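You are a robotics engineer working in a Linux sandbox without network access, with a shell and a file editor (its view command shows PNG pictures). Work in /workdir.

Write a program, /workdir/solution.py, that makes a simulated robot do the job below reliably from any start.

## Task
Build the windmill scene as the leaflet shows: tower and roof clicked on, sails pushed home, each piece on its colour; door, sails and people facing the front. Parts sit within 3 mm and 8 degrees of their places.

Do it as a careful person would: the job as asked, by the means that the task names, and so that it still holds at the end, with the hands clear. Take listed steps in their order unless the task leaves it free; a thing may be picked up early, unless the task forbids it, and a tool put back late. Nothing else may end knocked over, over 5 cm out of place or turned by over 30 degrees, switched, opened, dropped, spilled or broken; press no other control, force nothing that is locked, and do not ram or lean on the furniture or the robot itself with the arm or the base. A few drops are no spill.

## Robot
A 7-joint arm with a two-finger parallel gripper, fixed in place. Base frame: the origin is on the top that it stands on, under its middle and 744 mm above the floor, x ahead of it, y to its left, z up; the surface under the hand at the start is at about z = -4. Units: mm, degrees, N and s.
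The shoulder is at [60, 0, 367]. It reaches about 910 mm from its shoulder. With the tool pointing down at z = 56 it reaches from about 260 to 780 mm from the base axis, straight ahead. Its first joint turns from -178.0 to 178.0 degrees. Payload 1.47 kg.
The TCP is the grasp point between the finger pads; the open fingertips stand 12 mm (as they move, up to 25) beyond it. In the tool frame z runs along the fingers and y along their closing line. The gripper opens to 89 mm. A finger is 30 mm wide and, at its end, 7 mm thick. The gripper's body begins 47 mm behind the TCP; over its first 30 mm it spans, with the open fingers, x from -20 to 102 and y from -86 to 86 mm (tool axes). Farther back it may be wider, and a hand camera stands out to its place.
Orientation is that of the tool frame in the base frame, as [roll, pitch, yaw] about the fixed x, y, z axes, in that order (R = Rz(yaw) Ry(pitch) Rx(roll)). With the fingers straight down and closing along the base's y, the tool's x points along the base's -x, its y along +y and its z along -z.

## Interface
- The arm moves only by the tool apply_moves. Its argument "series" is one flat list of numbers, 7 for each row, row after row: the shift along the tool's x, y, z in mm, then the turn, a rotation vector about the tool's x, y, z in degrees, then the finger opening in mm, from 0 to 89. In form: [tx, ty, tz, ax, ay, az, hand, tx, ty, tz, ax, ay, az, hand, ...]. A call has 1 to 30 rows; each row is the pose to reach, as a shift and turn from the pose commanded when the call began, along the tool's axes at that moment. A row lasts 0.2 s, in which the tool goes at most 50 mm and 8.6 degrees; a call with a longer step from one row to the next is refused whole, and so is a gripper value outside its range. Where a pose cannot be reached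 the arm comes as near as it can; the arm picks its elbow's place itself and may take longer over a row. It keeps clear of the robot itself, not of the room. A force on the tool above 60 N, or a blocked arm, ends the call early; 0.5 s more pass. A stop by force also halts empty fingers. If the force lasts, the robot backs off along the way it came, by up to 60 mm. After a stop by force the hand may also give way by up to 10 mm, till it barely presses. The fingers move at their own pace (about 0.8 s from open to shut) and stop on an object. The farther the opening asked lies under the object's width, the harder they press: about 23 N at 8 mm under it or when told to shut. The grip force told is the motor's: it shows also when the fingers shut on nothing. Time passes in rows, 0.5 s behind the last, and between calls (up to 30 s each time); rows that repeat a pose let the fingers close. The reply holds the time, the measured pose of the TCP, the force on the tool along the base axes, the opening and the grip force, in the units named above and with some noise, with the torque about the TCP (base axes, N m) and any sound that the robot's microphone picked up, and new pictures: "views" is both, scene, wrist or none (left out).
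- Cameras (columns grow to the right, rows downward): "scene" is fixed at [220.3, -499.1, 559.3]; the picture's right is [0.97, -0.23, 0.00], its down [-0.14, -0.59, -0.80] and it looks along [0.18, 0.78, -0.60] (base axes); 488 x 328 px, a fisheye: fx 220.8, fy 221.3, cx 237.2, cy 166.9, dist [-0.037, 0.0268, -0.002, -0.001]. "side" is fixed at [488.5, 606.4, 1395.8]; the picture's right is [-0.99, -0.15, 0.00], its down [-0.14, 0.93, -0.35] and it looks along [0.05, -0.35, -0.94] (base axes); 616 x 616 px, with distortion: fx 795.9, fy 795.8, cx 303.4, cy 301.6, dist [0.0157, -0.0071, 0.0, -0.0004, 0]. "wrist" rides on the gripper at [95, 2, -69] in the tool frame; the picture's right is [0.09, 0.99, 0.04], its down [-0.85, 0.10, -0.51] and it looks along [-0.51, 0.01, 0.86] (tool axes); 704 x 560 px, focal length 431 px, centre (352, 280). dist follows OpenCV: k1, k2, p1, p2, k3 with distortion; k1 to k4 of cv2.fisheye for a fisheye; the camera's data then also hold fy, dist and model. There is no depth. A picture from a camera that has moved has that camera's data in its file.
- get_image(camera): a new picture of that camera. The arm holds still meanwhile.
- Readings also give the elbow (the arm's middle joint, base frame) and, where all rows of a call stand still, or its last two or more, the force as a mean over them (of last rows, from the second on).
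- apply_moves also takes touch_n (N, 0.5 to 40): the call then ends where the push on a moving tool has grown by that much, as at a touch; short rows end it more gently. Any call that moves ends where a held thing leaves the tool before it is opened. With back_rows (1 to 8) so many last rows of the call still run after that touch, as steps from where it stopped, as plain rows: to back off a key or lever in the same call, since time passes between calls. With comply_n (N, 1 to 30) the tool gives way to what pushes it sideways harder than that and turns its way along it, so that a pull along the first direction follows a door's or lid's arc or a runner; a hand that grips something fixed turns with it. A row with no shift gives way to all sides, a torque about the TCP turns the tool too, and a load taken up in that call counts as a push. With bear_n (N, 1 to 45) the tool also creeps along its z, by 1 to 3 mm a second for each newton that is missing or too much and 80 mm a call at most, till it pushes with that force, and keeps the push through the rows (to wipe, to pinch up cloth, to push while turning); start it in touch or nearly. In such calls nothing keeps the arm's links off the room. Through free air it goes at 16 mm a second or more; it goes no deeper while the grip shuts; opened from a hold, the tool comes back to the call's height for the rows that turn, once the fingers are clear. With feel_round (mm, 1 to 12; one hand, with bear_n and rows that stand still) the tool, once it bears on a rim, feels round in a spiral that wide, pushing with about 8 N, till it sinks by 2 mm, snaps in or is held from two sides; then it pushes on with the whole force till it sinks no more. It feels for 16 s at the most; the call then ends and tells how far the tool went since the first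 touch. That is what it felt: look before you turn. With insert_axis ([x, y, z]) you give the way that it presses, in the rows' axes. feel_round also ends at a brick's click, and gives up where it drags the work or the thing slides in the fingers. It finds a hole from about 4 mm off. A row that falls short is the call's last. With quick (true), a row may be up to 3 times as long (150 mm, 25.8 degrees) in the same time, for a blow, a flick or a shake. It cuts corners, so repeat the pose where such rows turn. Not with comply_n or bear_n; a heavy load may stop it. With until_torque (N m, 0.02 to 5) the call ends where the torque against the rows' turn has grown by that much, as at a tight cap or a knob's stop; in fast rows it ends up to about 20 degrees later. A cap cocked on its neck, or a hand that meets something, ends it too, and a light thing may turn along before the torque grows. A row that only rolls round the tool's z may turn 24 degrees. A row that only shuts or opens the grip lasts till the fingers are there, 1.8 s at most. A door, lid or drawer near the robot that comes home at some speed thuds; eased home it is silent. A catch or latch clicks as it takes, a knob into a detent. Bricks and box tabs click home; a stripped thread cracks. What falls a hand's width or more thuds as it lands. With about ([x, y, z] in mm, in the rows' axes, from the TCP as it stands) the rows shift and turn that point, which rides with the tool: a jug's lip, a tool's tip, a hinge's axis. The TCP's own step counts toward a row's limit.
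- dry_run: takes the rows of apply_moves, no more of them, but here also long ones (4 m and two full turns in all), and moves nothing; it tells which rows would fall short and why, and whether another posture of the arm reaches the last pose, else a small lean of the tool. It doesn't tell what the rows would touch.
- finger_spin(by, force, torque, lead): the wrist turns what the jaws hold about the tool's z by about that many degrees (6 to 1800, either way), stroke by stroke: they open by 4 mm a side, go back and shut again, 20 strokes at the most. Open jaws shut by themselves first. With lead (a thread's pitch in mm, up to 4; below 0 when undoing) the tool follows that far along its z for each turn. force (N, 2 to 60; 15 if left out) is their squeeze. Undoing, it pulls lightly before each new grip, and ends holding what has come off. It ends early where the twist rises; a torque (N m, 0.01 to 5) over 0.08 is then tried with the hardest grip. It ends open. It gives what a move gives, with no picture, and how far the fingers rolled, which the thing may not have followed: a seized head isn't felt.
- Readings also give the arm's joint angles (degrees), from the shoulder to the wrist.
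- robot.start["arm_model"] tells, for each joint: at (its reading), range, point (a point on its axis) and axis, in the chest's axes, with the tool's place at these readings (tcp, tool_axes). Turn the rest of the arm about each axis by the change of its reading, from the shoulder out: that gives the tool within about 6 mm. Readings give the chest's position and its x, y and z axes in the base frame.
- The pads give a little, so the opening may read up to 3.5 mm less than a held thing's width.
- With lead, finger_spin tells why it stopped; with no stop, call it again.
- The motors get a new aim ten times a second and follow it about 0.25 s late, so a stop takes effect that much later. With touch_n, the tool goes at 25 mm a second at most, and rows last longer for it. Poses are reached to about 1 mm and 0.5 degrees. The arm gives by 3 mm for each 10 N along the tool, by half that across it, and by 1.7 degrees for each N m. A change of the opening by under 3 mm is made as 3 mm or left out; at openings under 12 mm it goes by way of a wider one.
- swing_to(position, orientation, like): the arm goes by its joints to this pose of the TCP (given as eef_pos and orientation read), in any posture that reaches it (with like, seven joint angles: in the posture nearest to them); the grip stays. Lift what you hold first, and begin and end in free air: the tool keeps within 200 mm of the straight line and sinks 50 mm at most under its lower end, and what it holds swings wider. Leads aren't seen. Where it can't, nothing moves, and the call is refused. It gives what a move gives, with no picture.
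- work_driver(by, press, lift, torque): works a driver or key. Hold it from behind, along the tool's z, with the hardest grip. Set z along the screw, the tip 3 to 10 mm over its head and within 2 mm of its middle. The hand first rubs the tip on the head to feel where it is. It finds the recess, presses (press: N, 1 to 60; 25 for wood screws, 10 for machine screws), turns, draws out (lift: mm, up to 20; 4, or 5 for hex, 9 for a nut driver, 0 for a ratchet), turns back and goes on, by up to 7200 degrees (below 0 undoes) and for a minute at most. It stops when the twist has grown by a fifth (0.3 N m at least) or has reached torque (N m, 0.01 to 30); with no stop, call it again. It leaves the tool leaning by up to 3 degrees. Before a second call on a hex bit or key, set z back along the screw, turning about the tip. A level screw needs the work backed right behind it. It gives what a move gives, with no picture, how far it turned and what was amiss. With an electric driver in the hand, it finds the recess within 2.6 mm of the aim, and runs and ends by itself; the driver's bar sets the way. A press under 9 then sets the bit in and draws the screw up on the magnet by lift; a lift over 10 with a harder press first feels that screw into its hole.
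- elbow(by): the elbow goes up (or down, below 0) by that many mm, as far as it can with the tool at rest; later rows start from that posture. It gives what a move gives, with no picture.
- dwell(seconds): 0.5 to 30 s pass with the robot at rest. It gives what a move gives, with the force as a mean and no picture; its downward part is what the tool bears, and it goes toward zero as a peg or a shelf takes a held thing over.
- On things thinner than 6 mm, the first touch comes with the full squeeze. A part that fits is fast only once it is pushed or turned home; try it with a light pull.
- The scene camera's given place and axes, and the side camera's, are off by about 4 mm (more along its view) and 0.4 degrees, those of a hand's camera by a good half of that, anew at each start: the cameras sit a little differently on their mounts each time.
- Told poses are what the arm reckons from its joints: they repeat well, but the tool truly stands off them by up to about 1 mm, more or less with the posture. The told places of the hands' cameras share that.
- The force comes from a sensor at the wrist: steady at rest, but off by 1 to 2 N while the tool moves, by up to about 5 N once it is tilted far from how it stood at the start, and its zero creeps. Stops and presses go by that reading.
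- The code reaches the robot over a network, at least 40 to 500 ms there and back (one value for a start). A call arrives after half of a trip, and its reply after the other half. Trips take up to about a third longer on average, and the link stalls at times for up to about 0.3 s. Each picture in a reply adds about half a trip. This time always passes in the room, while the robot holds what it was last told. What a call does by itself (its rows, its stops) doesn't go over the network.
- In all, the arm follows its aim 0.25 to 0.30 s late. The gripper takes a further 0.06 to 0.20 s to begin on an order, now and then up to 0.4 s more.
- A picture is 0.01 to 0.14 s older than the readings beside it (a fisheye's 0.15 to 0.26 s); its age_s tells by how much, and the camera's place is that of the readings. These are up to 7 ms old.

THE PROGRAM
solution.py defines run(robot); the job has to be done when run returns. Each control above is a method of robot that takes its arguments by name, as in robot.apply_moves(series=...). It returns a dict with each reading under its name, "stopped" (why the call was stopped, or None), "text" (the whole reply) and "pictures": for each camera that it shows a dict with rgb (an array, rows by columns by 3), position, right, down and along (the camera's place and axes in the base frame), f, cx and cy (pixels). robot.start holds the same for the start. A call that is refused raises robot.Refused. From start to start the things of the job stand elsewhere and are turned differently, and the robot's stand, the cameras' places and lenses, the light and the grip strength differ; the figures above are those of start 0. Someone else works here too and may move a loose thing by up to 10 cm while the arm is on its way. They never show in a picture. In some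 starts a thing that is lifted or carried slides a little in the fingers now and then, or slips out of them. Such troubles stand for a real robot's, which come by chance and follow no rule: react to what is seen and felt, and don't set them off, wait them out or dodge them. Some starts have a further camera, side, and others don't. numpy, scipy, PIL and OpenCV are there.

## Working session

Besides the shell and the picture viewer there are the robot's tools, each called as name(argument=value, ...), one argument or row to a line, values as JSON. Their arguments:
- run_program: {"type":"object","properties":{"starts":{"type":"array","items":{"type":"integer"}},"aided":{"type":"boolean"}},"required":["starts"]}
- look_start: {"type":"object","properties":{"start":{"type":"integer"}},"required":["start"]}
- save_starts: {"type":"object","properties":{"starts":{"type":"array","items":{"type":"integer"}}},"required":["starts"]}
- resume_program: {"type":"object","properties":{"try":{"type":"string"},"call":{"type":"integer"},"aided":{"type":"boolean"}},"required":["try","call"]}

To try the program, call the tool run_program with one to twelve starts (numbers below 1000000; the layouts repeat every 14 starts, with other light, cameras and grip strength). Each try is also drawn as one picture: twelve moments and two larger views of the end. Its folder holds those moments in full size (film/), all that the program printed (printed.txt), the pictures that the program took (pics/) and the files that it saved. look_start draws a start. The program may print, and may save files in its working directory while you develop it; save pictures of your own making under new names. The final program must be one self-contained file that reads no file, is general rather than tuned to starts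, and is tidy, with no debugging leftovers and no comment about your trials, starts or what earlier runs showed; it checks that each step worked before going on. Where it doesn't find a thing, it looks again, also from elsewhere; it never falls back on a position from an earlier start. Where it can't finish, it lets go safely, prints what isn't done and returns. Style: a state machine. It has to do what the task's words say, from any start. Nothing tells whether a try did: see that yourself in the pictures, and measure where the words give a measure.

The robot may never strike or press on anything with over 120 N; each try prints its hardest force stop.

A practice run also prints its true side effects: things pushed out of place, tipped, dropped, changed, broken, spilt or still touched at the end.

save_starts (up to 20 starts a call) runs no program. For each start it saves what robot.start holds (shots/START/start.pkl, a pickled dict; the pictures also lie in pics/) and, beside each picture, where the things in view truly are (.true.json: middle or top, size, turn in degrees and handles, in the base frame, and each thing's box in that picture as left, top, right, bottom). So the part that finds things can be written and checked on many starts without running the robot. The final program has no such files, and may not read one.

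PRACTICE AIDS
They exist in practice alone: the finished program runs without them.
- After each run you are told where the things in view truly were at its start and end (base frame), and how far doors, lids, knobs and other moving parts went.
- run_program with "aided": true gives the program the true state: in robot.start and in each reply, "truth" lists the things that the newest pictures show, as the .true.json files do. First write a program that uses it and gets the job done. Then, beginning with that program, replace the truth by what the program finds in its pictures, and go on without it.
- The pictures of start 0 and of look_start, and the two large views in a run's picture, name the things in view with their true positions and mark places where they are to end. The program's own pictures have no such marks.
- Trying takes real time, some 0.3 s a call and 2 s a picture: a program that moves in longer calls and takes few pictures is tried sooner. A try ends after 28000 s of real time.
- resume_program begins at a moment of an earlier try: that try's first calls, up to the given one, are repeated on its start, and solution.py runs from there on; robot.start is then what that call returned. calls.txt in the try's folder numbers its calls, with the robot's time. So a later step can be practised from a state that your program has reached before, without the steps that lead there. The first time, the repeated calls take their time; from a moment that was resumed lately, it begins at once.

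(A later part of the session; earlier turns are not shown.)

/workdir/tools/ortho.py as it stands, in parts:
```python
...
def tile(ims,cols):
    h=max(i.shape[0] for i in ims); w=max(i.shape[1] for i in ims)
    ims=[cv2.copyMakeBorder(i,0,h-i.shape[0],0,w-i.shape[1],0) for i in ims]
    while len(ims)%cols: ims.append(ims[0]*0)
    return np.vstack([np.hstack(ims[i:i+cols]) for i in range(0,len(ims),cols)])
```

View /workdir/tmp/a.png

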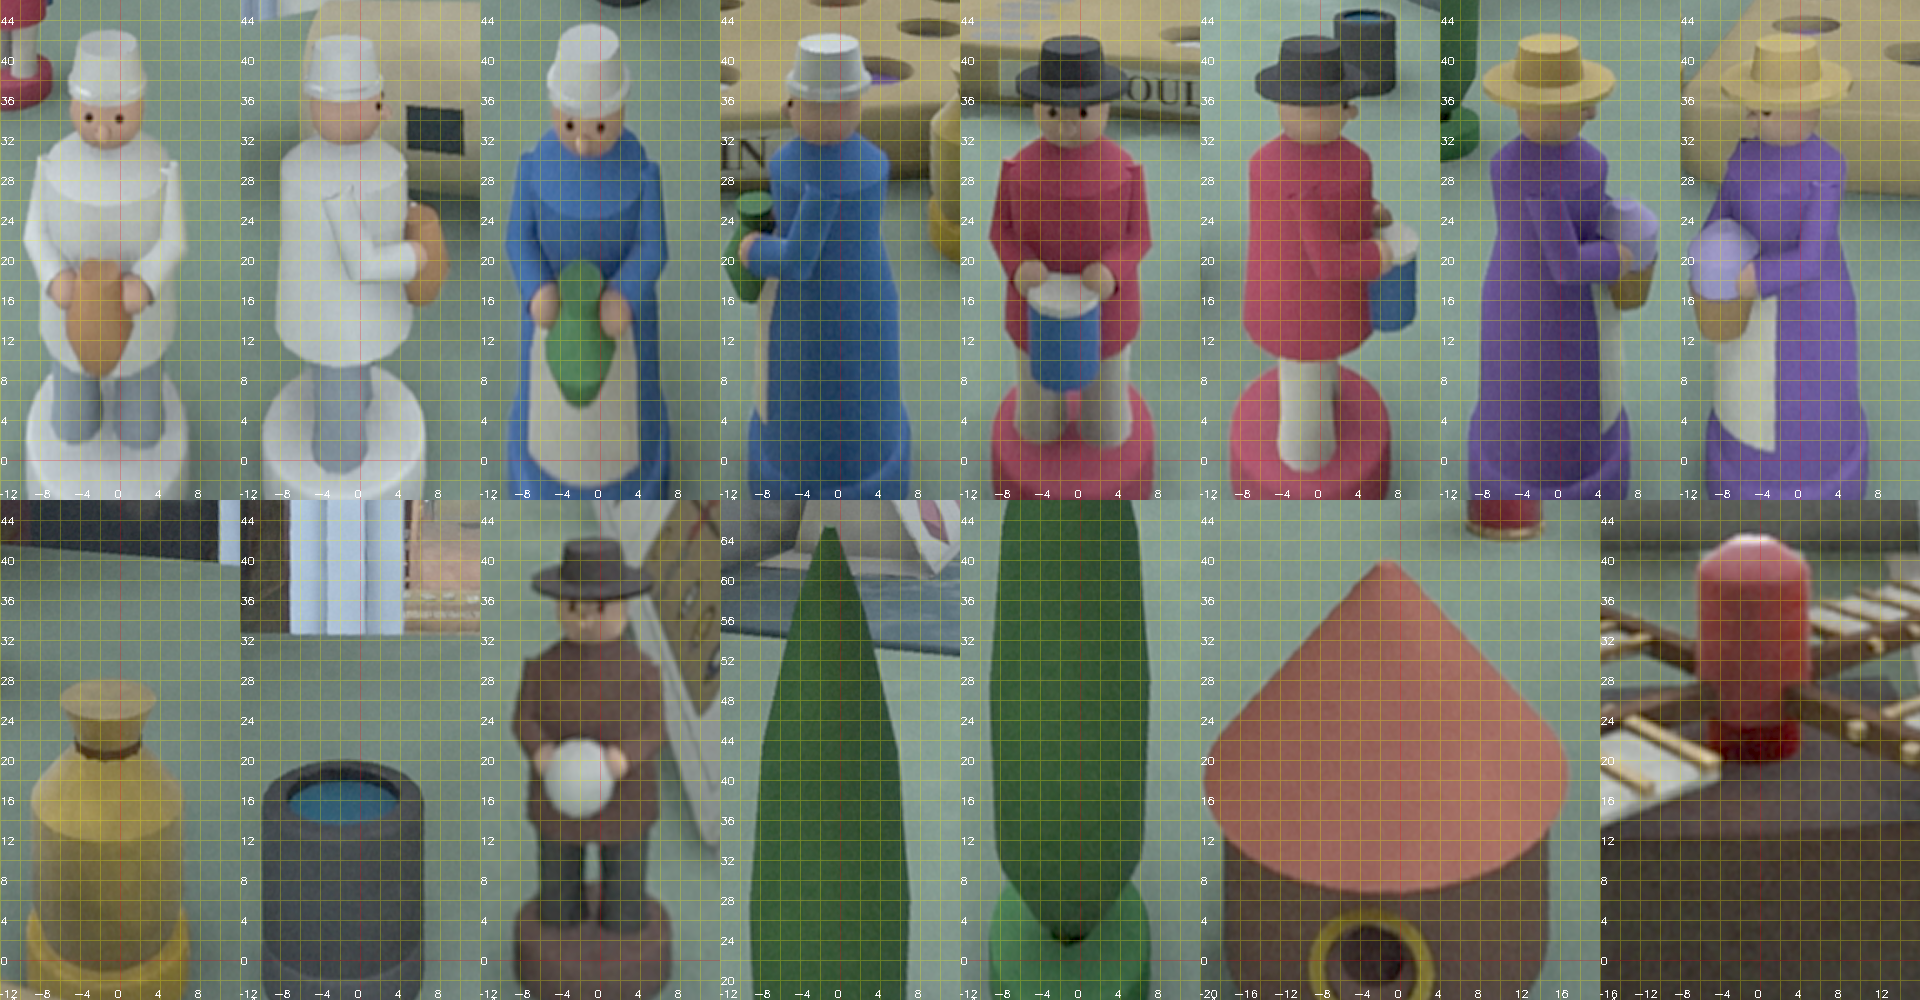

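View /workdir/tmp/b.png

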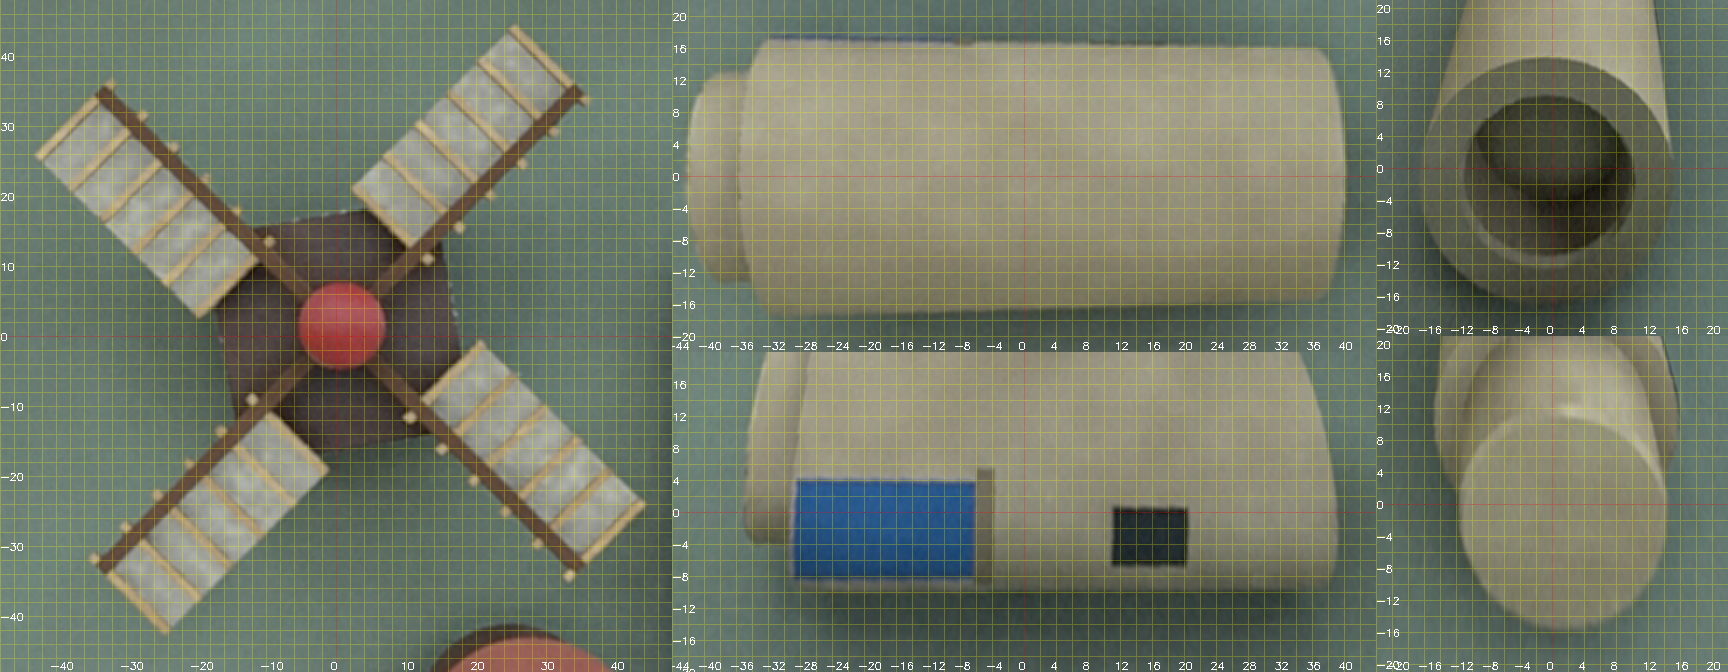

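```bash
cd /workdir && cat > src/00_head.py <<'E'
"""Builds the windmill scene of the leaflet, seeing with the wrist camera alone.

Lengths are in mm, except those of the kit's parts: these are in kit units (the
hill is 200 long) and the size of a unit is measured on the hill.  A pose is a
4 x 4 matrix.  A part's frame has its origin in the middle of its foot, z along
its axis and its front toward -y.
"""
from collections import Counter, namedtuple
from itertools import product

import cv2
import numpy as np
from scipy.spatial.transform import Rotation

X, Y, Z = np.eye(3)


# ---------------------------------------------------------------- geometry

def unit(v):
    v = np.asarray(v, float)
    return v / np.maximum(np.linalg.norm(v, axis=-1, keepdims=True), 1e-12)


def norm(v):
    return np.linalg.norm(v, axis=-1)


def dot(a, b):
    return (a * b).sum(-1)


def shift(offset):
    """The pose, or poses, of a pure translation."""
    offset = np.asarray(offset, float)
    pose = np.tile(np.eye(4), offset.shape[:-1] + (1, 1))
    pose[..., :3, 3] = offset
    return pose


def turn(axis, degrees=1.0):
    """The pose, or poses, of a rotation by the rotation vector axis * degrees."""
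    vector = np.asarray(axis, float) * np.asarray(degrees, float)[..., None]
    pose = np.tile(np.eye(4), vector.shape[:-1] + (1, 1))
    matrix = Rotation.from_rotvec(vector.reshape(-1, 3), degrees=True).as_matrix()
    pose[..., :3, :3] = matrix.reshape(vector.shape[:-1] + (3, 3))
    return pose


def inverse(pose):
    return np.linalg.inv(pose)


def origin(pose):
    return pose[..., :3, 3]


def rotate(pose, vectors):
    return np.asarray(vectors, float) @ np.swapaxes(pose[..., :3, :3], -1, -2)


def carry(pose, points):
    """Points of a frame, told in the frame that its pose is given in."""
    points = np.asarray(points, float)
    return rotate(pose, points) + (origin(pose)[..., None, :] if points.ndim > 1 else origin(pose))


def turn_of(pose):
    """A pose's rotation vector in degrees."""
    return Rotation.from_matrix(pose[..., :3, :3]).as_rotvec(degrees=True)


def angle_between(a, b):
    return np.degrees(np.arccos(np.clip(dot(unit(a), unit(b)), -1, 1)))


def bearing(v):
    return np.degrees(np.arctan2(v[..., 1], v[..., 0]))


def heading(degrees):
    a = np.radians(degrees)
    return np.stack([np.cos(a), np.sin(a), 0 * a], -1)


def wrap(degrees, period=360):
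    return (degrees + period / 2) % period - period / 2


def swivel(a, b):
    """The shortest rotation that takes direction a to direction b."""
    return turn(unit(np.cross(a, b)), angle_between(a, b))


def twisted(pose, twist, pivot):
    """The pose turned about a pivot by twist[3:] and shifted by twist[:3]."""
    return shift(pivot + twist[:3]) @ turn(twist[3:]) @ shift(-pivot) @ pose

E
cat > src/10_shape.py <<'E'

# ---------------------------------------------------------------- shapes

Faces = namedtuple("Faces", "middle normal area paint across along")
Edges = namedtuple("Edges", "middle tangent left_normal right_normal left_paint right_paint convex")


def pick(rows, chosen):
    return type(rows)(*(column[chosen] for column in rows))


def joined(tables):
    return type(tables[0])(*map(np.concatenate, zip(*tables)))


def skin(grid, paints, closed):
    """Faces and edges of a grid of corner points; a closed grid wraps round."""
    across = (grid[1:, 1:] + grid[1:, :-1] - grid[:-1, 1:] - grid[:-1, :-1]) / 2
    along = (grid[1:, 1:] - grid[1:, :-1] + grid[:-1, 1:] - grid[:-1, :-1]) / 2
    middle = (grid[1:, 1:] + grid[1:, :-1] + grid[:-1, 1:] + grid[:-1, :-1]) / 4
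    normal = np.cross(across, along)
    area, normal = norm(normal), unit(normal)
    paint = np.broadcast_to([PAINT[name] for name in paints], area.shape)
    faces = Faces(*(a.reshape(area.size, *a.shape[2:]) for a in (middle, normal, area, paint, across, along)))
    edges = []
    for axis, sense in ((0, 1), (1, -1)):
        corner, n, p = (np.moveaxis(a, axis, 0) for a in (grid, normal, paint))
        if closed and axis == 0:
            corner, n, p = corner[:-1], np.concatenate([n[-1:], n]), np.concatenate([p[-1:], p])
        else:
            bare = np.full_like(p[:1], -1)
            n, p = np.concatenate([-n[:1], n, -n[-1:]]), np.concatenate([bare, p, bare])
        tangent = sense * (corner[:, 1:] - corner[:, :-1])
        convex = dot(np.cross(n[:-1], n[1:]), tangent) > -1e-9
        table = Edges((corner[:, 1:] + corner[:, :-1]) / 2, tangent, n[:-1], n[1:], p[:-1], p[1:], convex)
        edges.append(pick(table, norm(tangent) > 0.2))
    return faces, joined(edges)


def resampled(corners, step):
    """A polyline cut into short pieces: their ends, and the side that each lies on."""
    corners = np.asarray(corners, float)
    counts = np.maximum(1, np.round(norm(np.diff(corners, axis=0)) / step + 0.01)).astype(int)
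    ends = [np.linspace(a, b, n, endpoint=False) for a, b, n in zip(corners, corners[1:], counts)]
    return np.vstack(ends + [corners[-1:]]), np.repeat(np.arange(len(counts)), counts)


def lathe(*profile, at=(0, 0, 0), axis=Z, arc=180, step=1.3):
    """A turned surface: (radius, height) corners from below, with paints named between them."""
    corners, paints = [], []
    for item in profile:
        if isinstance(item, str):
            paint = item
        else:
            corners.append(item)
            paints.append(paint)
    line, side = resampled(corners, step)
    count = max(2, round(arc / 180 * max(12, 8 * round(line[:, 0].max() * 0.77 / step))))
    spokes = heading(np.linspace(-90 - arc, -90 + arc, count + 1))
    grid = spokes[:, None] * line[:, :1] + Z * line[:, 1:]
    return skin(carry(shift(at) @ swivel(Z, axis), grid), np.array(paints[1:])[side], arc == 180)


def rod(paint, a, b, radius):
    length = norm(np.subtract(b, a))
    return lathe(paint, (0, 0), (radius, 0), (radius, length), (0, length), at=a, axis=np.subtract(b, a))


def sheet(paint, corner, across, along, step=1.5):
    """A flat rectangle that faces along across x along."""
    u, v = (np.linspace(0, 1, 1 + max(1, round(norm(side) / step + 0.01))) for side in (across, along))
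    return skin(np.add(corner, u[:, None, None] * across + v[:, None] * np.asarray(along)), [paint], False)


class Shape:
    """What a part looks like: coloured patches, outline edges, and cells that block the view."""

    def __init__(self, skins, cell=0.5):
        faces, self.edges = (joined(tables) for tables in zip(*skins))
        self.hull = faces.middle[::3]
        self.patches = self.thinned(faces)
        self.cell = cell
        self.low = faces.middle.min(0) - 8 * cell
        self.cells = np.full(((faces.middle.max(0) - self.low) / cell + 9).astype(int), -1, np.int8)
        grid = np.linspace(-0.5, 0.5, 2 + int(1.3 * max(norm(faces.across).max(), norm(faces.along).max()) / cell))
        for u, v, depth in product(grid, grid, (2.2, 1.1)):
            inside = faces.middle + u * faces.across + v * faces.along - depth * cell * faces.normal
            self.cells[self.cell_of(inside)] = faces.paint
        self.march = cell * np.arange(1, min(max(self.cells.shape), 110), 1.2)

    @staticmethod
    def thinned(faces):
        """A sample of the faces in which small coloured areas weigh more than their share."""
        random, sample = np.random.default_rng(0), []
        for paint in np.unique(faces.paint):
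            own = pick(faces, faces.paint == paint)
            weight = (own.area.sum() / faces.area.sum()) ** 0.6
            count = int(40 + 300 * weight)
            chosen = random.choice(len(own.area), count, p=own.area / own.area.sum())
            sample.append(pick(own, chosen)._replace(area=np.full(count, weight / count)))
        return joined(sample)

    def cell_of(self, points):
        index = np.clip(((points - self.low) / self.cell).astype(int), 0, np.array(self.cells.shape) - 1)
        return tuple(np.moveaxis(index, -1, 0))

    def paint_met(self, starts, directions):
        """The first paint that each ray meets, or -1."""
        met = self.cells[self.cell_of(starts[:, None] + directions[:, None] * self.march[:, None])]
        return met[np.arange(len(met)), (met >= 0).argmax(1)]

    def patches_seen(self, eye):
        """The patches in view of an eye, with their areas foreshortened."""
        to_eye = unit(eye - self.patches.middle)
        facing = dot(to_eye, self.patches.normal)
        seen = pick(self.patches._replace(area=self.patches.area * facing), facing > 0.25)
        return pick(seen, self.paint_met(seen.middle + self.cell * seen.normal, to_eye[facing > 0.25]) < 0)

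    def outline_seen(self, eye):
        """The edges at which an eye sees the colour change, and the paints to their left and right."""
        e = self.edges
        to_eye = unit(eye - e.middle)
        left = np.where(dot(e.left_normal, to_eye) > 0, e.left_paint, -1)
        right = np.where(dot(e.right_normal, to_eye) > 0, e.right_paint, -1)
        index = np.flatnonzero((left != right) & (e.convex | (np.minimum(left, right) >= 0)))
        e, to_eye, left, right = pick(e, index), to_eye[index], left[index], right[index]
        side = (left < 0).astype(float) - (right < 0)
        outward = unit(unit(np.cross(to_eye, e.tangent)) * side[:, None] + (e.left_normal + e.right_normal) / 4)
        probe = e.middle + 1.3 * self.cell * outward
        behind = self.paint_met(probe, -to_eye)
        left, right = np.where(left < 0, behind, left), np.where(right < 0, behind, right)
        seen = (self.paint_met(probe + self.cell * to_eye, to_eye) < 0) & (left != right)
        return index[seen], left[seen], right[seen]

E
cat > exp/kit_dev.py <<'E'
def figure_skins(coat, legs, hat, brim, *load):
    """A clay figure: a man, or without legs a woman, with a load in the hands."""
    skins = [lathe(coat, (0, 0), (7.5, 0), (~8.0, 0.6), (~8.0, ~3.6), (7.5, ~4.0), (0, 4))]
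    if legs:
        skins += [lathe(legs, (~2.6, 4), (~2.8, 14), at=(side * ~3.1, 0, 0)) for side in (-1, 1)]
        skins += [lathe(coat, (0, 14), (~7.0, ~14.0), (~6.5, 22), (~6.3, ~30.0), (3.2, ~32.6))]
    else:
        skins += [lathe(coat, (~7.4, 4), (~6.6, 16), (~5.5, 22), (~6.0, ~29.8), (3.2, ~32.6)),
                  lathe("linen", (~7.5, ~5.0), (~6.7, 16), (~5.9, 20.5), arc=~45.0)]
    skins += [lathe("skin", (2.6, 32.6), (~3.8, 34.5), (3.8, 38), hat, (brim, ~38.0), (brim, ~38.7),
                    (~3.6, 38.8), (~3.0, ~42.0), (0, 42))]
    for side in (-1, 1):
        elbow, hand = (side * ~6.3, ~-2.0, ~23.0), (side * ~3.6, ~-7.5, ~22.0)
        skins += [rod(coat, (side * ~5.6, 0, 29.5), elbow, 1.8), rod(coat, elbow, hand, 1.6),
                  lathe("skin", (0, -1.8), (1.6, -0.8), (1.6, 0.8), (0, 1.8), at=hand)]
    return skins + [lathe(*load, at=(0, ~-7.0, 0))]


def hill_skins():
    quarter = np.linspace(0, 90, 7)
    corner = ~12.0
    long, wide = 100 - corner, ~48.0 - corner
    rim = [[x, y, 90 * i + a] for i, (x, y) in enumerate([(long, wide), (-long, wide), (-long, -wide), (long, -wide)])
           for a in quarter] + [[long, wide, 360]]
    rim = resampled(np.multiply(rim, [1, 1, 0.1]), 2.5)[0]
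    flank = np.array([(0, 0), (0, 3), (0, 6), (0, 9), (~0.0, 12), (~-2.0, 14)])
    grid = (rim * [1, 1, 0])[:, None] + heading(10 * rim[:, 2])[:, None] * (corner + flank[:, :1]) + Z * flank[:, 1:]
    skins = [skin(grid, ["plaster"], True)]
    top, edges = sheet("plaster", (-95, -44, HILL_TOP), 190 * X, 88 * Y, step=0.8)
    hollows = [(SOCKET, "hollow", ~13.5, SOCKET_FLOOR)] + [(at, paint, ~8.6, SPOT_FLOOR) for at, paint in SPOTS.values()]
    for at, paint, radius, floor in hollows:
        top = pick(top, norm(top.middle[:, :2] - at) > radius + 0.7)
        skins.append(lathe("plaster", (radius + 0.5, HILL_TOP - 0.5), (radius + 0.5, HILL_TOP), (radius, HILL_TOP), (radius, floor),
                           paint, (0, floor), at=(*at, 0)))
    return skins + [(top, pick(edges, slice(0)))]


def tower_skins():
    return [lathe("stone", (0, 0), (~12.4, 0), (~13.0, 0.8), (~13.0, 7), (~17.0, ~7.0), (~15.5, 73), (~10.5, 73),
                  "hollow", (10.5, 65), (0, 65)),
            lathe("door", (~17.2, ~7.5), (~16.7, ~30.0), arc=~21.0),
            lathe("black", (16.3, ~47.0), (16.1, ~56.0), arc=~13.0)]


def roof_skins():
    return [lathe("timber", (0, 0), (~9.4, 0), (~10.0, 0.8), (10, 6), (~16.0, ~6.0), (~16.0, 20),
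                  "tile", (~17.5, ~20.0), (~17.4, 21), (~0.7, ~40.7), (0, 41)),
            lathe("brass", (~5.2, 0), (~3.6, 0), "timber", (0, 0), at=(0, ~-16.2, ~13.0), axis=-Y, step=0.8)]


def sails_skins():
    skins = [lathe("axle", (0, 0), (~3.0, 0), (~3.0, 22), "knob", (~4.5, ~22.0), (~4.5, 26), (~5.5, ~26.0), (~5.5, ~40.0),
                   (~2.5, 42), (0, 42))]
    for angle in range(45, 360, 90):
        out, side = heading(angle), heading(angle + 90)
        spar = ~28.5
        root = ~15.5
        skins += [rod("spar", 5 * out + spar * Z, ~48.0 * out + spar * Z, ~1.3),
                  sheet("cloth", root * out + 1.2 * side + ~28.0 * Z, (~48.0 - root) * out, ~11.0 * side)]
    return skins


HILL_TOP, SPOT_FLOOR, SOCKET_FLOOR = 14, ~10.5, 6
SOCKET = (~-36.0, ~20.0)
SPOTS = {
    "left cypress": ((~-81.0, ~30.0), "green spot"), "right cypress": ((~81.0, ~30.0), "green spot"),
    "shepherd": ((~11.0, ~30.0), "brown"), "drummer": ((~46.0, ~30.0), "red"),
    "sack": ((~-81.0, ~-30.0), "yellow"), "well": ((~66.0, ~0.0), "slate"),
    "miller": ((~11.0, ~-30.0), "white"), "lavender seller": ((~46.0, ~-30.0), "purple"), "water carrier": ((~81.0, ~-30.0), "blue"),
}
SKINS = {
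    "hill": hill_skins, "tower": tower_skins, "roof": roof_skins, "sails": sails_skins,
    "cypress": lambda: [lathe("green spot", (0, 0), (7.5, 0), (8, 0.6), (8, 3.6), (7.5, 4), (2.4, 4), "timber", (2.4, 8), "green", (~3.0, ~8.0),
                              (~7.2, ~13.0), (~8.0, ~27.0), (~6.8, ~43.0), (~3.6, ~57.0), (~0.5, ~65.5), (0, 65.6))],
    "sack": lambda: [lathe("yellow", (0, 0), (7.5, 0), (8, 0.6), (8, 3.6), (7.2, 4), (~7.6, 7), (~7.5, ~17.0), (~3.2, ~22.0), (~4.8, ~27.0), (0, 27))],
    "well": lambda: [lathe("slate", (0, 0), (7.5, 0), (~8.0, 0.6), (~8.0, ~16.8), (7.3, ~17.5), (~5.7, 17.5), (5.7, ~15.5), "water", (0, 15.5))],
    "miller": lambda: figure_skins("white", "grey", "white", ~4.2, "bread", (0, ~17.0), (~2.0, 18), (~3.4, 21), (~2.4, 25.5), (0, ~27.0)),
    "shepherd": lambda: figure_skins("brown", "slate", "felt", ~6.0, "white", (0, ~18.0), (~2.6, 19), (~3.6, 22), (~2.6, 24.5), (0, ~25.5)),
    "drummer": lambda: figure_skins("red", "linen", "black", ~5.6, "blue", (0, 15), (~3.6, ~15.0), (~3.6, ~21.5), "linen", (3.6, ~22.0), (0, 22)),
    "lavender seller": lambda: figure_skins("purple", None, "straw", ~6.5, "bread", (0, 16.5), (~2.3, ~16.5), (~3.2, ~21.0),
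                                            "lilac", (~3.6, 23.5), (~2.2, 25.5), (0, ~26.5)),
    "water carrier": lambda: figure_skins("blue", None, "white", ~4.2, "jug", (0, 17), (~1.8, ~17.0), (~3.4, ~21.0), (~1.6, 24.5), (~2.0, ~26.5), (0, 26.5)),
}
E
cat > src/05_paint.py <<'E'

# ---------------------------------------------------------------- colours

# RGB of each paint in a picture that is balanced on the table top.
COLOURS = {
    "table": (80, 102, 92), "plaster": (135, 115, 75), "hollow": (85, 75, 50), "stone": (140, 130, 105),
    "door": (20, 60, 115), "black": (25, 25, 27), "timber": (50, 33, 28), "tile": (135, 60, 50),
    "brass": (85, 70, 20), "axle": (110, 90, 40), "knob": (135, 30, 30), "spar": (65, 40, 28),
    "cloth": (150, 140, 120), "green spot": (30, 90, 45), "green": (25, 55, 25), "brown": (65, 40, 35),
    "red": (130, 25, 40), "yellow": (135, 105, 30), "slate": (35, 37, 42), "white": (160, 162, 160),
    "purple": (75, 40, 120), "blue": (28, 65, 135), "water": (40, 70, 100), "linen": (135, 130, 115),
    "skin": (140, 100, 80), "grey": (75, 82, 90), "felt": (45, 38, 38), "straw": (155, 125, 70),
    "bread": (125, 80, 40), "lilac": (120, 100, 160), "jug": (35, 85, 35), "paper": (125, 127, 127),
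}
PAINT = {name: index for index, name in enumerate(COLOURS)}


def tone_of(rgb):
    """Logarithmic brightness, red against green, and blue against both."""
    mix = np.float32([[1 / 3, 1, -0.5], [1 / 3, -1, -0.5], [1 / 3, 0, 1]])
    return np.log(np.asarray(rgb, np.float32) + 8) @ mix


TONES = tone_of(list(COLOURS.values()))


def misfit(tone, paint):
    """Squared distance from a paint's tone; lenient about shade and saturation, strict about hue."""
    brighter = tone[..., 0] - paint[0]
    strength = norm(paint[1:])
    hue = unit(paint[1:] + 1e-6)
    off = tone[..., 1:] - paint[1:]
    shade = np.maximum(brighter - 0.2, 0) / 0.2 + np.maximum(-brighter - 0.45, 0) / 0.3
    return (shade ** 2 + (off @ hue / (0.07 + 0.2 * strength)) ** 2
            + (off @ [hue[1], -hue[0]] / (0.07 + 0.1 * strength)) ** 2)


def likeness_table():
    """For each paint and each coded colour, how like the paint it is (0 to 1); a last row for no paint."""
    levels = ((np.arange(48) + 0.5) / 3) ** 2
    tone = tone_of(np.stack(np.meshgrid(levels, levels, levels, indexing="ij"), -1).reshape(-1, 3))
    misfits = np.array([misfit(tone, paint) for paint in TONES], np.float32)
    likeness = np.exp(-misfits / 8) / (1 + np.exp(np.clip((misfits - misfits[PAINT["table"]]) / 2 - 1, -30, 30)))
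    likeness[PAINT["table"]] = np.exp(-misfits[PAINT["table"]] / 4)
    return np.vstack([likeness, np.zeros_like(likeness[:1])])


LIKENESS = likeness_table()


def colour_code(rgb):
    level = np.minimum(3 * np.sqrt(np.maximum(rgb, 0)), 47).astype(np.int32)
    return (level[..., 0] * 48 + level[..., 1]) * 48 + level[..., 2]

E
cat > exp/vis_dev.py <<'E'
class View:
    def __init__(self, picture, fix=np.eye(4), gain=None):
        self.told = shift(picture["position"])
        self.told[:3, :3] = Rotation.from_matrix(np.stack([picture[k] for k in ("right", "down", "along")], 1)).as_matrix()
        self.focal, self.centre = picture["f"], np.array([picture["cx"], picture["cy"]])-0.5
        self.pose = self.told @ fix
        self.rgb = picture["rgb"].astype(np.float32)*(1 if gain is None else gain)
        self.free = np.ones(self.rgb.shape[:2], np.uint8)
    def pixels(self, points, pose=None):
        local = carry(inverse(self.pose if pose is None else pose), points)
        return self.centre + self.focal * local[..., :2] / np.maximum(local[..., 2:], 1)
    def shows(self, px):
        i = np.round(px).astype(int); h, w = self.free.shape
        ok = (i[..., 0] > 3) & (i[..., 0] < w - 4) & (i[..., 1] > 3) & (i[..., 1] < h - 4)
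        return ok & (self.free[np.clip(i[..., 1], 0, h - 1), np.clip(i[..., 0], 0, w - 1)] > 0)

Matches = namedtuple("Matches", "index pixel normal weight")

def match_outline(view, shape, frame, reach):
    """For each outline edge in view, the best fitting change of colour within reach pixels of it."""
    index, left, right = shape.outline_seen(carry(inverse(frame), origin(view.pose)))
    middle, tangent = shape.edges.middle[index], shape.edges.tangent[index]
    pixel = view.pixels(carry(frame, middle))
    run = view.pixels(carry(frame, middle + tangent / 2)) - view.pixels(carry(frame, middle - tangent / 2))
    normal = unit(run)[:, ::-1] * [-1, 1]
    ok = view.shows(pixel) & (norm(run) > 0.2)
    index, left, right, pixel, run, normal = (a[ok] for a in (index, left, right, pixel, run, normal))
    if not len(index):
        return Matches(index, pixel, normal, np.zeros(0))
    steps = np.arange(-reach - 2, reach + 2.1, 0.5)
    line = pixel[:, None] + steps[:, None] * normal[:, None]
    colour = np.mean([cv2.remap(view.rgb, np.float32(line + k * unit(run)[:, None]), None, cv2.INTER_LINEAR)
                      for k in (-1, 0, 1)], 0)
    change = colour[:, 5:-1] - colour[:, 1:-5]
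    grey = change.mean(2, keepdims=True)
    slope = norm(0.6 * grey + 1.5 * (change - grey))
    before, here, after = slope[:, :-2], slope[:, 1:-1], slope[:, 2:]
    contrast = here / (colour[:, 4:-4].mean(2) + 25)
    code = colour_code(colour)
    agreement = 0
    for paint, own, other in ((left, code[:, :-8], code[:, 8:]), (right, code[:, 8:], code[:, :-8])):
        agreement = agreement + LIKENESS[paint[:, None], own] * (1 - 0.8 * LIKENESS[paint[:, None], other])
    agreement /= ((left >= 0).astype(int) + (right >= 0))[:, None]
    merit = (here >= before) * (here > after) * contrast ** 2 / (contrast ** 2 + 0.12 ** 2) * np.sqrt(0.02 + agreement)
    row, best = np.arange(len(index)), (merit * np.exp(-0.5 * (steps[4:-4] / reach) ** 2)).argmax(1)
    before, here, after = before[row, best], here[row, best], after[row, best]
    fine = np.clip(0.25 * (after - before) / np.maximum(2 * here - before - after, 1e-6), -0.25, 0.25)
    found = pixel + (steps[4:-4][best] + fine)[:, None] * normal
    return Matches(index, found, normal, merit[row, best] * np.minimum(norm(run), 3) / 3)
E
cat > tools/fitdims.py <<'E'
import re,sys,pickle,json
sys.path.insert(0,'/workdir/tools')
from ortho import tile
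for f in ('src/00_head.py','src/05_paint.py','src/10_shape.py','exp/vis_dev.py'): exec(open('/workdir/'+f).read())
SRC=open('/workdir/exp/kit_dev.py').read()
P0=np.array([float(m) for m in re.findall(r'~(-?[\d.]+)',SRC)])
cnt=iter(range(999)); CODE=compile(re.sub(r'~(-?[\d.]+)',lambda m:f'PP[{next(cnt)}]',SRC),'kit','exec')
class Rec:
    def __init__(s,p): s.p=p; s.used=set()
    def __getitem__(s,i): s.used.add(i); return s.p[i]
def skins(kind,P):
    g=dict(globals()); r=g['PP']=Rec(P); exec(CODE,g)
    if kind!='hill': r.used=set()
    return g['SKINS'][kind](),r.used
def overlay(v,shape,frame,m=None,half=None,size=380):
    idx,l,r=shape.outline_seen(carry(inverse(frame),origin(v.pose))); px=v.pixels(carry(frame,shape.edges.middle[idx]))
    c=(px.max(0)+px.min(0))/2; h=half or (px.max(0)-px.min(0)).max()/2+8; k=size/(2*h)
    A=np.array([[k,0,-k*(c[0]-h)],[0,k,-k*(c[1]-h)]])
    im=cv2.warpAffine((255*np.clip(v.rgb[:,:,::-1]/255,0,1)**.7).astype(np.uint8),A,(size,size),flags=cv2.INTER_CUBIC)
    for p in px@A[:,:2].T+A[:,2]: cv2.circle(im,(int(p[0]*8),int(p[1]*8)),5,(0,255,255),-1,cv2.LINE_AA,3)
    return im[::-1,::-1]
def bundle(objs,fixes,scales,P,reaches,sig=0.5):
    # objs: dict(kind,pose,views,basis(k x 6),start)
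    starts=sorted(fixes)
    for reach,dims in reaches:
        kinds={o['kind'] for o in objs}; SH={}; DE={}
        for k in kinds:
            sk,used=skins(k,P); SH[k]=Shape(sk); DE[k]={}
            if dims:
                for i in used:
                    Q=P.copy(); Q[i]+=1e-5; e=joined([s[1] for s in skins(k,Q)[0]]).middle
                    if e.shape==SH[k].edges.middle.shape: DE[k][i]=(e-SH[k].edges.middle)/1e-5
        n=len(P); off={s:n+7*i for i,s in enumerate(starts)}; n+=7*len(starts)
        for o in objs: o['o']=n; n+=len(o['basis'])
        rows=[];res=[];wts=[]
        for o in objs:
            sh=SH[o['kind']]; s=scales[o['start']]; fix=fixes[o['start']]
            for v in o['views']:
                v.pose=v.told@fix
                m=match_outline(v,sh,o['pose']@np.diag([s,s,s,1]),reach)
                if not len(m.index): continue
                pts=sh.edges.middle[m.index]
                def f(pts=pts,pose=o['pose'],s=s,fix=fix): return dot(v.pixels(carry(pose,pts*s),v.told@fix)-m.pixel,m.normal)
                r=f(); J=np.zeros((len(r),n),np.float32); e=1e-4
                for i,d in DE[o['kind']].items(): J[:,i]=(f(pts=pts+e*d[m.index])-r)/e
                for i in range(6): J[:,off[o['start']]+i]=(f(fix=fix@twisted(np.eye(4),e*np.eye(6)[i],np.zeros(3)))-r)/e
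                J[:,off[o['start']]+6]=(f(s=s+e)-r)/e
                for i,b in enumerate(o['basis']): J[:,o['o']+i]=(f(pose=twisted(o['pose'],e*b,origin(o['pose'])))-r)/e
                rows.append(J);res.append(r);wts.append(m.weight)
        J=np.vstack(rows); r=np.concatenate(res); w=np.concatenate(wts)
        pr=np.full(n,1e-2); pr[:len(P)]=1/sig**2; g=np.zeros(n); g[:len(P)]=(P-P0)/sig**2
        d=np.zeros(n)
        for it in range(6):
            rr=r+J@d; ww=w/(1+(rr/(max(.5,reach/(2+it))))**2)
            d=-np.linalg.solve((J.T*ww)@J+np.diag(pr),(J.T*ww)@r+g)
        print('reach',reach,'n',len(r),'med',np.median(np.abs(rr[w>.2])).round(3))
        P=P+d[:len(P)]
        for s in starts: fixes[s]=fixes[s]@twisted(np.eye(4),d[off[s]:off[s]+6],np.zeros(3)); scales[s]+=d[off[s]+6]
        for o in objs: o['pose']=twisted(o['pose'],d[o['o']:o['o']+len(o['basis'])]@o['basis'],origin(o['pose']))
    return P,SH
def render_src(P,mark=''):
    c=iter(P); return re.sub(r'~(-?[\d.]+)',lambda m:mark+'%.1f'%next(c),SRC)
E
cat > tmp/f1.py <<'E'
exec(open('/workdir/tools/fitdims.py').read())
np.set_printoptions(suppress=True,precision=2,linewidth=200)
A=pickle.load(open('/workdir/runs/005_start9/pics.pkl','rb'))+pickle.load(open('/workdir/runs/006_start9/pics.pkl','rb'))
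def V(tag):
    out=[]
    for p in A:
        if p['tag']==tag:
            v=View(p); T=shift(p['p']); T[:3,:3]=p['R']
            for sg in(-1,1):
                pts=np.array([[x,sg*y,z] for x in(-19,19) for y,z in[(41,15),(56,15),(41,-50),(90,-55)]])
                cv2.fillConvexPoly(v.free,cv2.convexHull(v.pixels(carry(T,pts)).astype(np.int32)),0)
            out.append(v)
    return out
I=np.eye(6); flat=I[[0,1,2,5]]
objs=[dict(kind='hill',pose=shift([486,142,-8])@turn(Z,-129),views=V('hill'),basis=flat,start=9)]
fixes={9:np.eye(4)}; scales={9:1.735}
P,SH=bundle(objs,fixes,scales,P0.copy(),[(8,0),(4,0),(3,1),(2,1),(2,1)])
print(origin(fixes[9]),turn_of(fixes[9]),scales,origin(objs[0]['pose']),turn_of(objs[0]['pose']))
s=scales[9]
cv2.imwrite('/workdir/tmp/a.png',tile([overlay(objs[0]['views'][i],SH['hill'],objs[0]['pose']@np.diag([s,s,s,1]),size=800) for i in (0,5)],2))
t=render_src(P); print(t[t.index('def hill'):t.index('def tower')],t[t.index('HILL_TOP, SPOT'):t.index('SKINS')])
pickle.dump((P,fixes,scales,objs[0]['pose']),open('/workdir/tmp/cal9.pkl','wb'))
E
time python3 tmp/f1.py
```

```text
reach 8 n 2854 med 0.919
reach 4 n 2845 med 0.72
reach 3 n 2845 med 0.273
reach 2 n 3216 med 0.248
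reach 2 n 3250 med 0.257
[-0.8   1.42 10.08] [ 0.24 -0.02  0.13] {9: np.float64(1.697616040393765)} [486.29 141.58  -6.07] [  -0.     -0.   -129.02]
def hill_skins():
    quarter = np.linspace(0, 90, 7)
    corner = 9.9
    long, wide = 100 - corner, 47.7 - corner
    rim = [[x, y, 90 * i + a] for i, (x, y) in enumerate([(long, wide), (-long, wide), (-long, -wide), (long, -wide)])
           for a in quarter] + [[long, wide, 360]]
    rim = resampled(np.multiply(rim, [1, 1, 0.1]), 2.5)[0]
    flank = np.array([(0, 0), (0, 3), (0, 6), (0, 9), (0.3, 12), (-1.9, 14)])
    grid = (rim * [1, 1, 0])[:, None] + heading(10 * rim[:, 2])[:, None] * (corner + flank[:, :1]) + Z * flank[:, 1:]
    skins = [skin(grid, ["plaster"], True)]
    top, edges = sheet("plaster", (-95, -44, HILL_TOP), 190 * X, 88 * Y, step=0.8)
    hollows = [(SOCKET, "hollow", 14.4, SOCKET_FLOOR)] + [(at, paint, 8.3, SPOT_FLOOR) for at, paint in SPOTS.values()]
    for at, paint, radius, floor in hollows:
        top = pick(top, norm(top.middle[:, :2] - at) > radius + 0.7)
        skins.append(lathe("plaster", (radius + 0.5, HILL_TOP - 0.5), (radius + 0.5, HILL_TOP), (radius, HILL_TOP), (radius, floor),
                           paint, (0, floor), at=(*at, 0)))
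    return skins + [(top, pick(edges, slice(0)))]


 HILL_TOP, SPOT_FLOOR, SOCKET_FLOOR = 14, 8.9, 6
SOCKET = (-36.4, 20.4)
SPOTS = {
    "left cypress": ((-80.8, 29.4), "green spot"), "right cypress": ((80.6, 29.4), "green spot"),
    "shepherd": ((10.9, 29.9), "brown"), "drummer": ((45.6, 29.2), "red"),
    "sack": ((-80.7, -29.2), "yellow"), "well": ((65.5, -0.9), "slate"),
    "miller": ((10.5, -29.3), "white"), "lavender seller": ((45.6, -29.2), "purple"), "water carrier": ((80.7, -29.2), "blue"),
}

real	0m6.229s
user	0m6.174s
sys	0m0.446s
```

View /workdir/tmp/a.png

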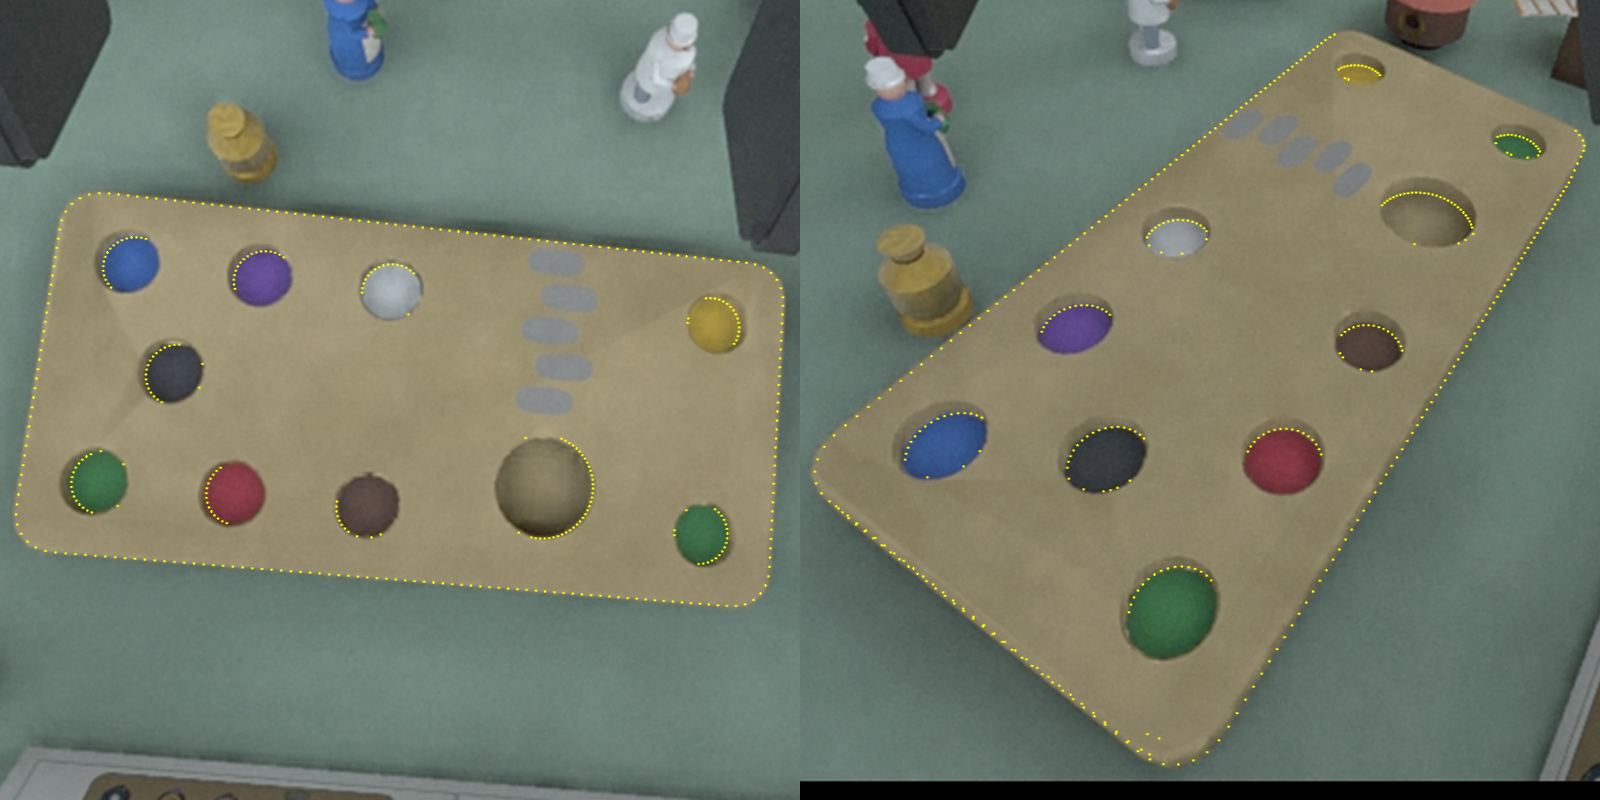

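```bash
cd /workdir && sed -i 's/(radius + 0.5, HILL_TOP - 0.5), (radius + 0.5, HILL_TOP)/(radius + 1, HILL_TOP)/; s/~10.5, 6$/~9.5, 6/; s/corner = ~12.0/corner = ~10.0/' exp/kit_dev.py && python3 - <<'E'
s=open('/workdir/tmp/f1.py').read()
s=s[:s.index("objs=[dict")]
s+='''
def foot(x,y,yaw): a=np.radians(yaw); return shift([x-np.sin(a)*1.9,y+np.cos(a)*1.9,-8])@turn(Z,yaw)
def O(kind,pose,views,basis): return dict(kind=kind,pose=pose,views=views,basis=basis,start=9)
lie=I[[0,1,5]]
objs=[O('hill',shift([486,142,-8.3])@turn(Z,-129),V('hill')+V('roof')[1:3]+V('sail')[:1]+V('white')[2:5]+V('blue')[2:4]+V('purple')[:2],flat)]
fixes={9:np.eye(4)}; scales={9:1.735}
P,SH=bundle(objs,fixes,scales,P0.copy(),[(8,0),(4,0),(3,1),(2,1),(2,1)])
print(origin(fixes[9]),turn_of(fixes[9]),scales,origin(objs[0]['pose']),turn_of(objs[0]['pose']))
tz=objs[0]['pose'][2,3]
objs+=[O('miller',foot(418,329,94),V('white'),lie),O('water carrier',foot(320,214,130),V('blue'),lie),O('drummer',foot(299,276,-119),V('red'),lie),
 O('lavender seller',foot(293,-44,-81),V('purple'),lie),O('shepherd',foot(478,-103,-54),V('cypress')[1:]+V('hill'),lie),O('sack',shift([336,138,-8]),V('sack')+V('blue')[2:4],I[:2]),
 O('well',shift([210,119,-8]),V('well')+V('blue')[:2],I[:2]),O('cypress',shift([364,-151,-8]),V('cypress')+V('purple')[-2:],I[:2]),
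 O('roof',shift([589,353,-8])@turn(Z,-34),V('roof')+V('tower')[2:3]+V('white')[4:5],lie)]
for o in objs: o['pose'][2,3]=tz
objs+=[O('sails',shift([708,319,0])@turn(Z,-131),V('sail')+V('roof')[1:2],flat),
 O('tower',shift([453,429,20])@turn(Z,175)@turn(Y,91.2)@turn(Z,175)@shift([0,0,-63.3]),V('tower')+V('white')[5:8],I)]
P,SH=bundle(objs,fixes,scales,P,[(8,0),(5,0),(5,1),(4,1),(3,1),(2,1),(2,1)])
print(origin(fixes[9]),turn_of(fixes[9]),scales)
for o in objs: print(o['kind'],origin(o['pose']),turn_of(o['pose']))
s=scales[9]
cv2.imwrite('/workdir/tmp/a.png',tile([overlay(o['views'][i],SH[o['kind']],o['pose']@np.diag([s,s,s,1]),size=380) for o,ii in zip(objs[1:],[(1,),(0,6),(1,6),(0,),(0,),(0,),(0,),(2,),(0,),(0,1),(1,2)]) for i in ii],5))
t=render_src(P); print(t)
pickle.dump((P,fixes,scales,objs),open('/workdir/tmp/cal9.pkl','wb'))
'''
open('/workdir/tmp/f1.py','w').write(s)
E
time python3 tmp/f1.py | grep -E "[0-9]\.[0-9]"
```

```text
reach 8 n 7521 med 0.828
reach 4 n 7466 med 0.768
reach 3 n 7464 med 0.364
reach 2 n 7728 med 0.358
reach 2 n 7846 med 0.358
[-2.02  0.99  3.49] [0.15 0.07 0.04] {9: np.float64(1.7298541360551243)} [486.31 141.54  -8.09] [  -0.     -0.   -128.89]
reach 8 n 21819 med 0.685
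reach 5 n 21539 med 0.83
reach 5 n 21518 med 0.46
reach 4 n 20915 med 0.421
reach 3 n 20233 med 0.409
reach 2 n 20506 med 0.381
reach 2 n 20194 med 0.379
[-2.06  0.06  3.71] [0.03 0.07 0.04] {9: np.float64(1.729130231273673)}
hill [486.38 141.58  -8.68] [  -0.     -0.   -128.87]
miller [415.69 328.85  -8.09] [ 0.    0.   94.19]
water carrier [318.26 212.78  -8.09] [  0.     0.   130.87]
drummer [299.8  274.58  -8.09] [  -0.    -0.  -119.6]
lavender seller [294.6  -43.79  -8.09] [  0.     0.   -81.76]
shepherd [ 478.8  -101.84   -8.09] [  0.     0.   -55.24]
sack [335.53 138.11  -8.09] [0. 0. 0.]
well [209.94 118.2   -8.09] [0. 0. 0.]
cypress [ 363.6  -151.02   -8.09] [0. 0. 0.]
roof [589.06 353.11  -8.09] [  0.     0.   -34.41]
sails [707.49 318.48  -0.63] [  -0.     -0.   -130.94]
tower [515.39 423.31  20.48] [ -3.45 -91.07  -3.83]
    skins = [lathe(coat, (0, 0), (7.5, 0), (8.0, 0.6), (7.9, 4.5), (7.5, 4.0), (0, 4))]
        skins += [lathe(legs, (2.2, 4), (2.8, 14), at=(side * 3.0, 0, 0)) for side in (-1, 1)]
        skins += [lathe(coat, (0, 14), (6.7, 15.4), (6.2, 22), (6.1, 30.1), (3.2, 33.4))]
        skins += [lathe(coat, (6.8, 4), (6.8, 16), (5.4, 22), (5.7, 30.1), (3.2, 33.5)),
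                  lathe("linen", (7.2, 5.2), (7.1, 16), (6.1, 20.5), arc=43.9)]
    skins += [lathe("skin", (2.6, 32.6), (3.4, 34.5), (3.8, 38), hat, (brim, 37.7), (brim, 38.5),
                    (3.5, 38.8), (2.9, 41.9), (0, 42))]
        elbow, hand = (side * 5.9, -2.8, 23.8), (side * 2.9, -6.3, 22.9)
        skins += [rod(coat, (side * 5.2, 0, 29.5), elbow, 1.8), rod(coat, elbow, hand, 1.6),
                  lathe("skin", (0, -1.8), (1.6, -0.8), (1.6, 0.8), (0, 1.8), at=hand)]
    return skins + [lathe(*load, at=(0, -7.3, 0))]
    corner = 9.4
    long, wide = 100 - corner, 47.7 - corner
    rim = resampled(np.multiply(rim, [1, 1, 0.1]), 2.5)[0]
    flank = np.array([(0, 0), (0, 3), (0, 6), (0, 9), (0.6, 12), (0.0, 14)])
    top, edges = sheet("plaster", (-95, -44, HILL_TOP), 190 * X, 88 * Y, step=0.8)
    hollows = [(SOCKET, "hollow", 13.6, SOCKET_FLOOR)] + [(at, paint, 8.4, SPOT_FLOOR) for at, paint in SPOTS.values()]
        top = pick(top, norm(top.middle[:, :2] - at) > radius + 0.7)
    return [lathe("stone", (0, 0), (12.8, 0), (12.9, 0.8), (12.8, 7), (17.0, 6.9), (15.6, 73), (10.8, 73),
                  "hollow", (10.5, 65), (0, 65)),
            lathe("door", (17.4, 7.7), (16.8, 29.2), arc=20.7),
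            lathe("black", (16.3, 45.8), (16.1, 54.9), arc=12.7)]
    return [lathe("timber", (0, 0), (9.9, 0), (10.0, 0.8), (10, 6), (15.8, 6.0), (15.5, 20),
                  "tile", (17.6, 21.0), (17.6, 21), (0.6, 40.6), (0, 41)),
            lathe("brass", (5.0, 0), (3.8, 0), "timber", (0, 0), at=(0, -15.8, 13.3), axis=-Y, step=0.8)]
    skins = [lathe("axle", (0, 0), (3.1, 0), (3.1, 22), "knob", (4.7, 22.2), (4.5, 26), (5.7, 26.2), (5.5, 39.6),
                   (2.5, 42), (0, 42))]
        spar = 28.5
        root = 15.0
        skins += [rod("spar", 5 * out + spar * Z, 47.8 * out + spar * Z, 1.4),
                  sheet("cloth", root * out + 1.2 * side + 28.5 * Z, (48.2 - root) * out, 11.8 * side)]
HILL_TOP, SPOT_FLOOR, SOCKET_FLOOR = 14, 9.9, 6
SOCKET = (-36.4, 20.5)
    "left cypress": ((-80.9, 29.3), "green spot"), "right cypress": ((80.9, 29.4), "green spot"),
    "shepherd": ((10.6, 29.4), "brown"), "drummer": ((45.7, 29.4), "red"),
    "sack": ((-81.1, -29.2), "yellow"), "well": ((65.6, -1.0), "slate"),
    "miller": ((10.6, -29.3), "white"), "lavender seller": ((45.7, -29.2), "purple"), "water carrier": ((80.9, -29.3), "blue"),
    "cypress": lambda: [lathe("green spot", (0, 0), (7.5, 0), (8, 0.6), (8, 3.6), (7.5, 4), (2.4, 4), "timber", (2.4, 8), "green", (3.9, 7.9),
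                              (7.1, 13.6), (7.8, 27.4), (6.7, 43.2), (3.5, 57.0), (0.5, 65.3), (0, 65.6))],
    "sack": lambda: [lathe("yellow", (0, 0), (7.5, 0), (8, 0.6), (8, 3.6), (7.2, 4), (7.6, 7), (7.5, 17.2), (2.9, 22.4), (4.6, 26.6), (0, 27))],
    "well": lambda: [lathe("slate", (0, 0), (7.5, 0), (7.9, 0.6), (7.8, 16.9), (7.3, 17.3), (6.0, 17.5), (5.7, 15.7), "water", (0, 15.5))],
    "miller": lambda: figure_skins("white", "grey", "white", 4.0, "bread", (0, 17.0), (2.0, 18), (3.0, 21), (1.6, 25.5), (0, 26.4)),
    "shepherd": lambda: figure_skins("brown", "slate", "felt", 6.0, "white", (0, 18.0), (2.2, 19), (3.3, 22), (2.3, 24.5), (0, 25.4)),
    "drummer": lambda: figure_skins("red", "linen", "black", 5.4, "blue", (0, 15), (3.0, 16.0), (3.1, 21.5), "linen", (3.6, 22.0), (0, 22)),
    "lavender seller": lambda: figure_skins("purple", None, "straw", 6.4, "bread", (0, 16.5), (2.2, 17.7), (2.8, 21.8),
                                            "lilac", (3.3, 23.5), (2.8, 25.5), (0, 26.5)),
    "water carrier": lambda: figure_skins("blue", None, "white", 4.1, "jug", (0, 17), (1.7, 17.2), (3.1, 20.7), (1.3, 24.5), (1.9, 26.0), (0, 26.5)),
real	0m28.721s
user	0m29.979s
sys	0m1.846s
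```

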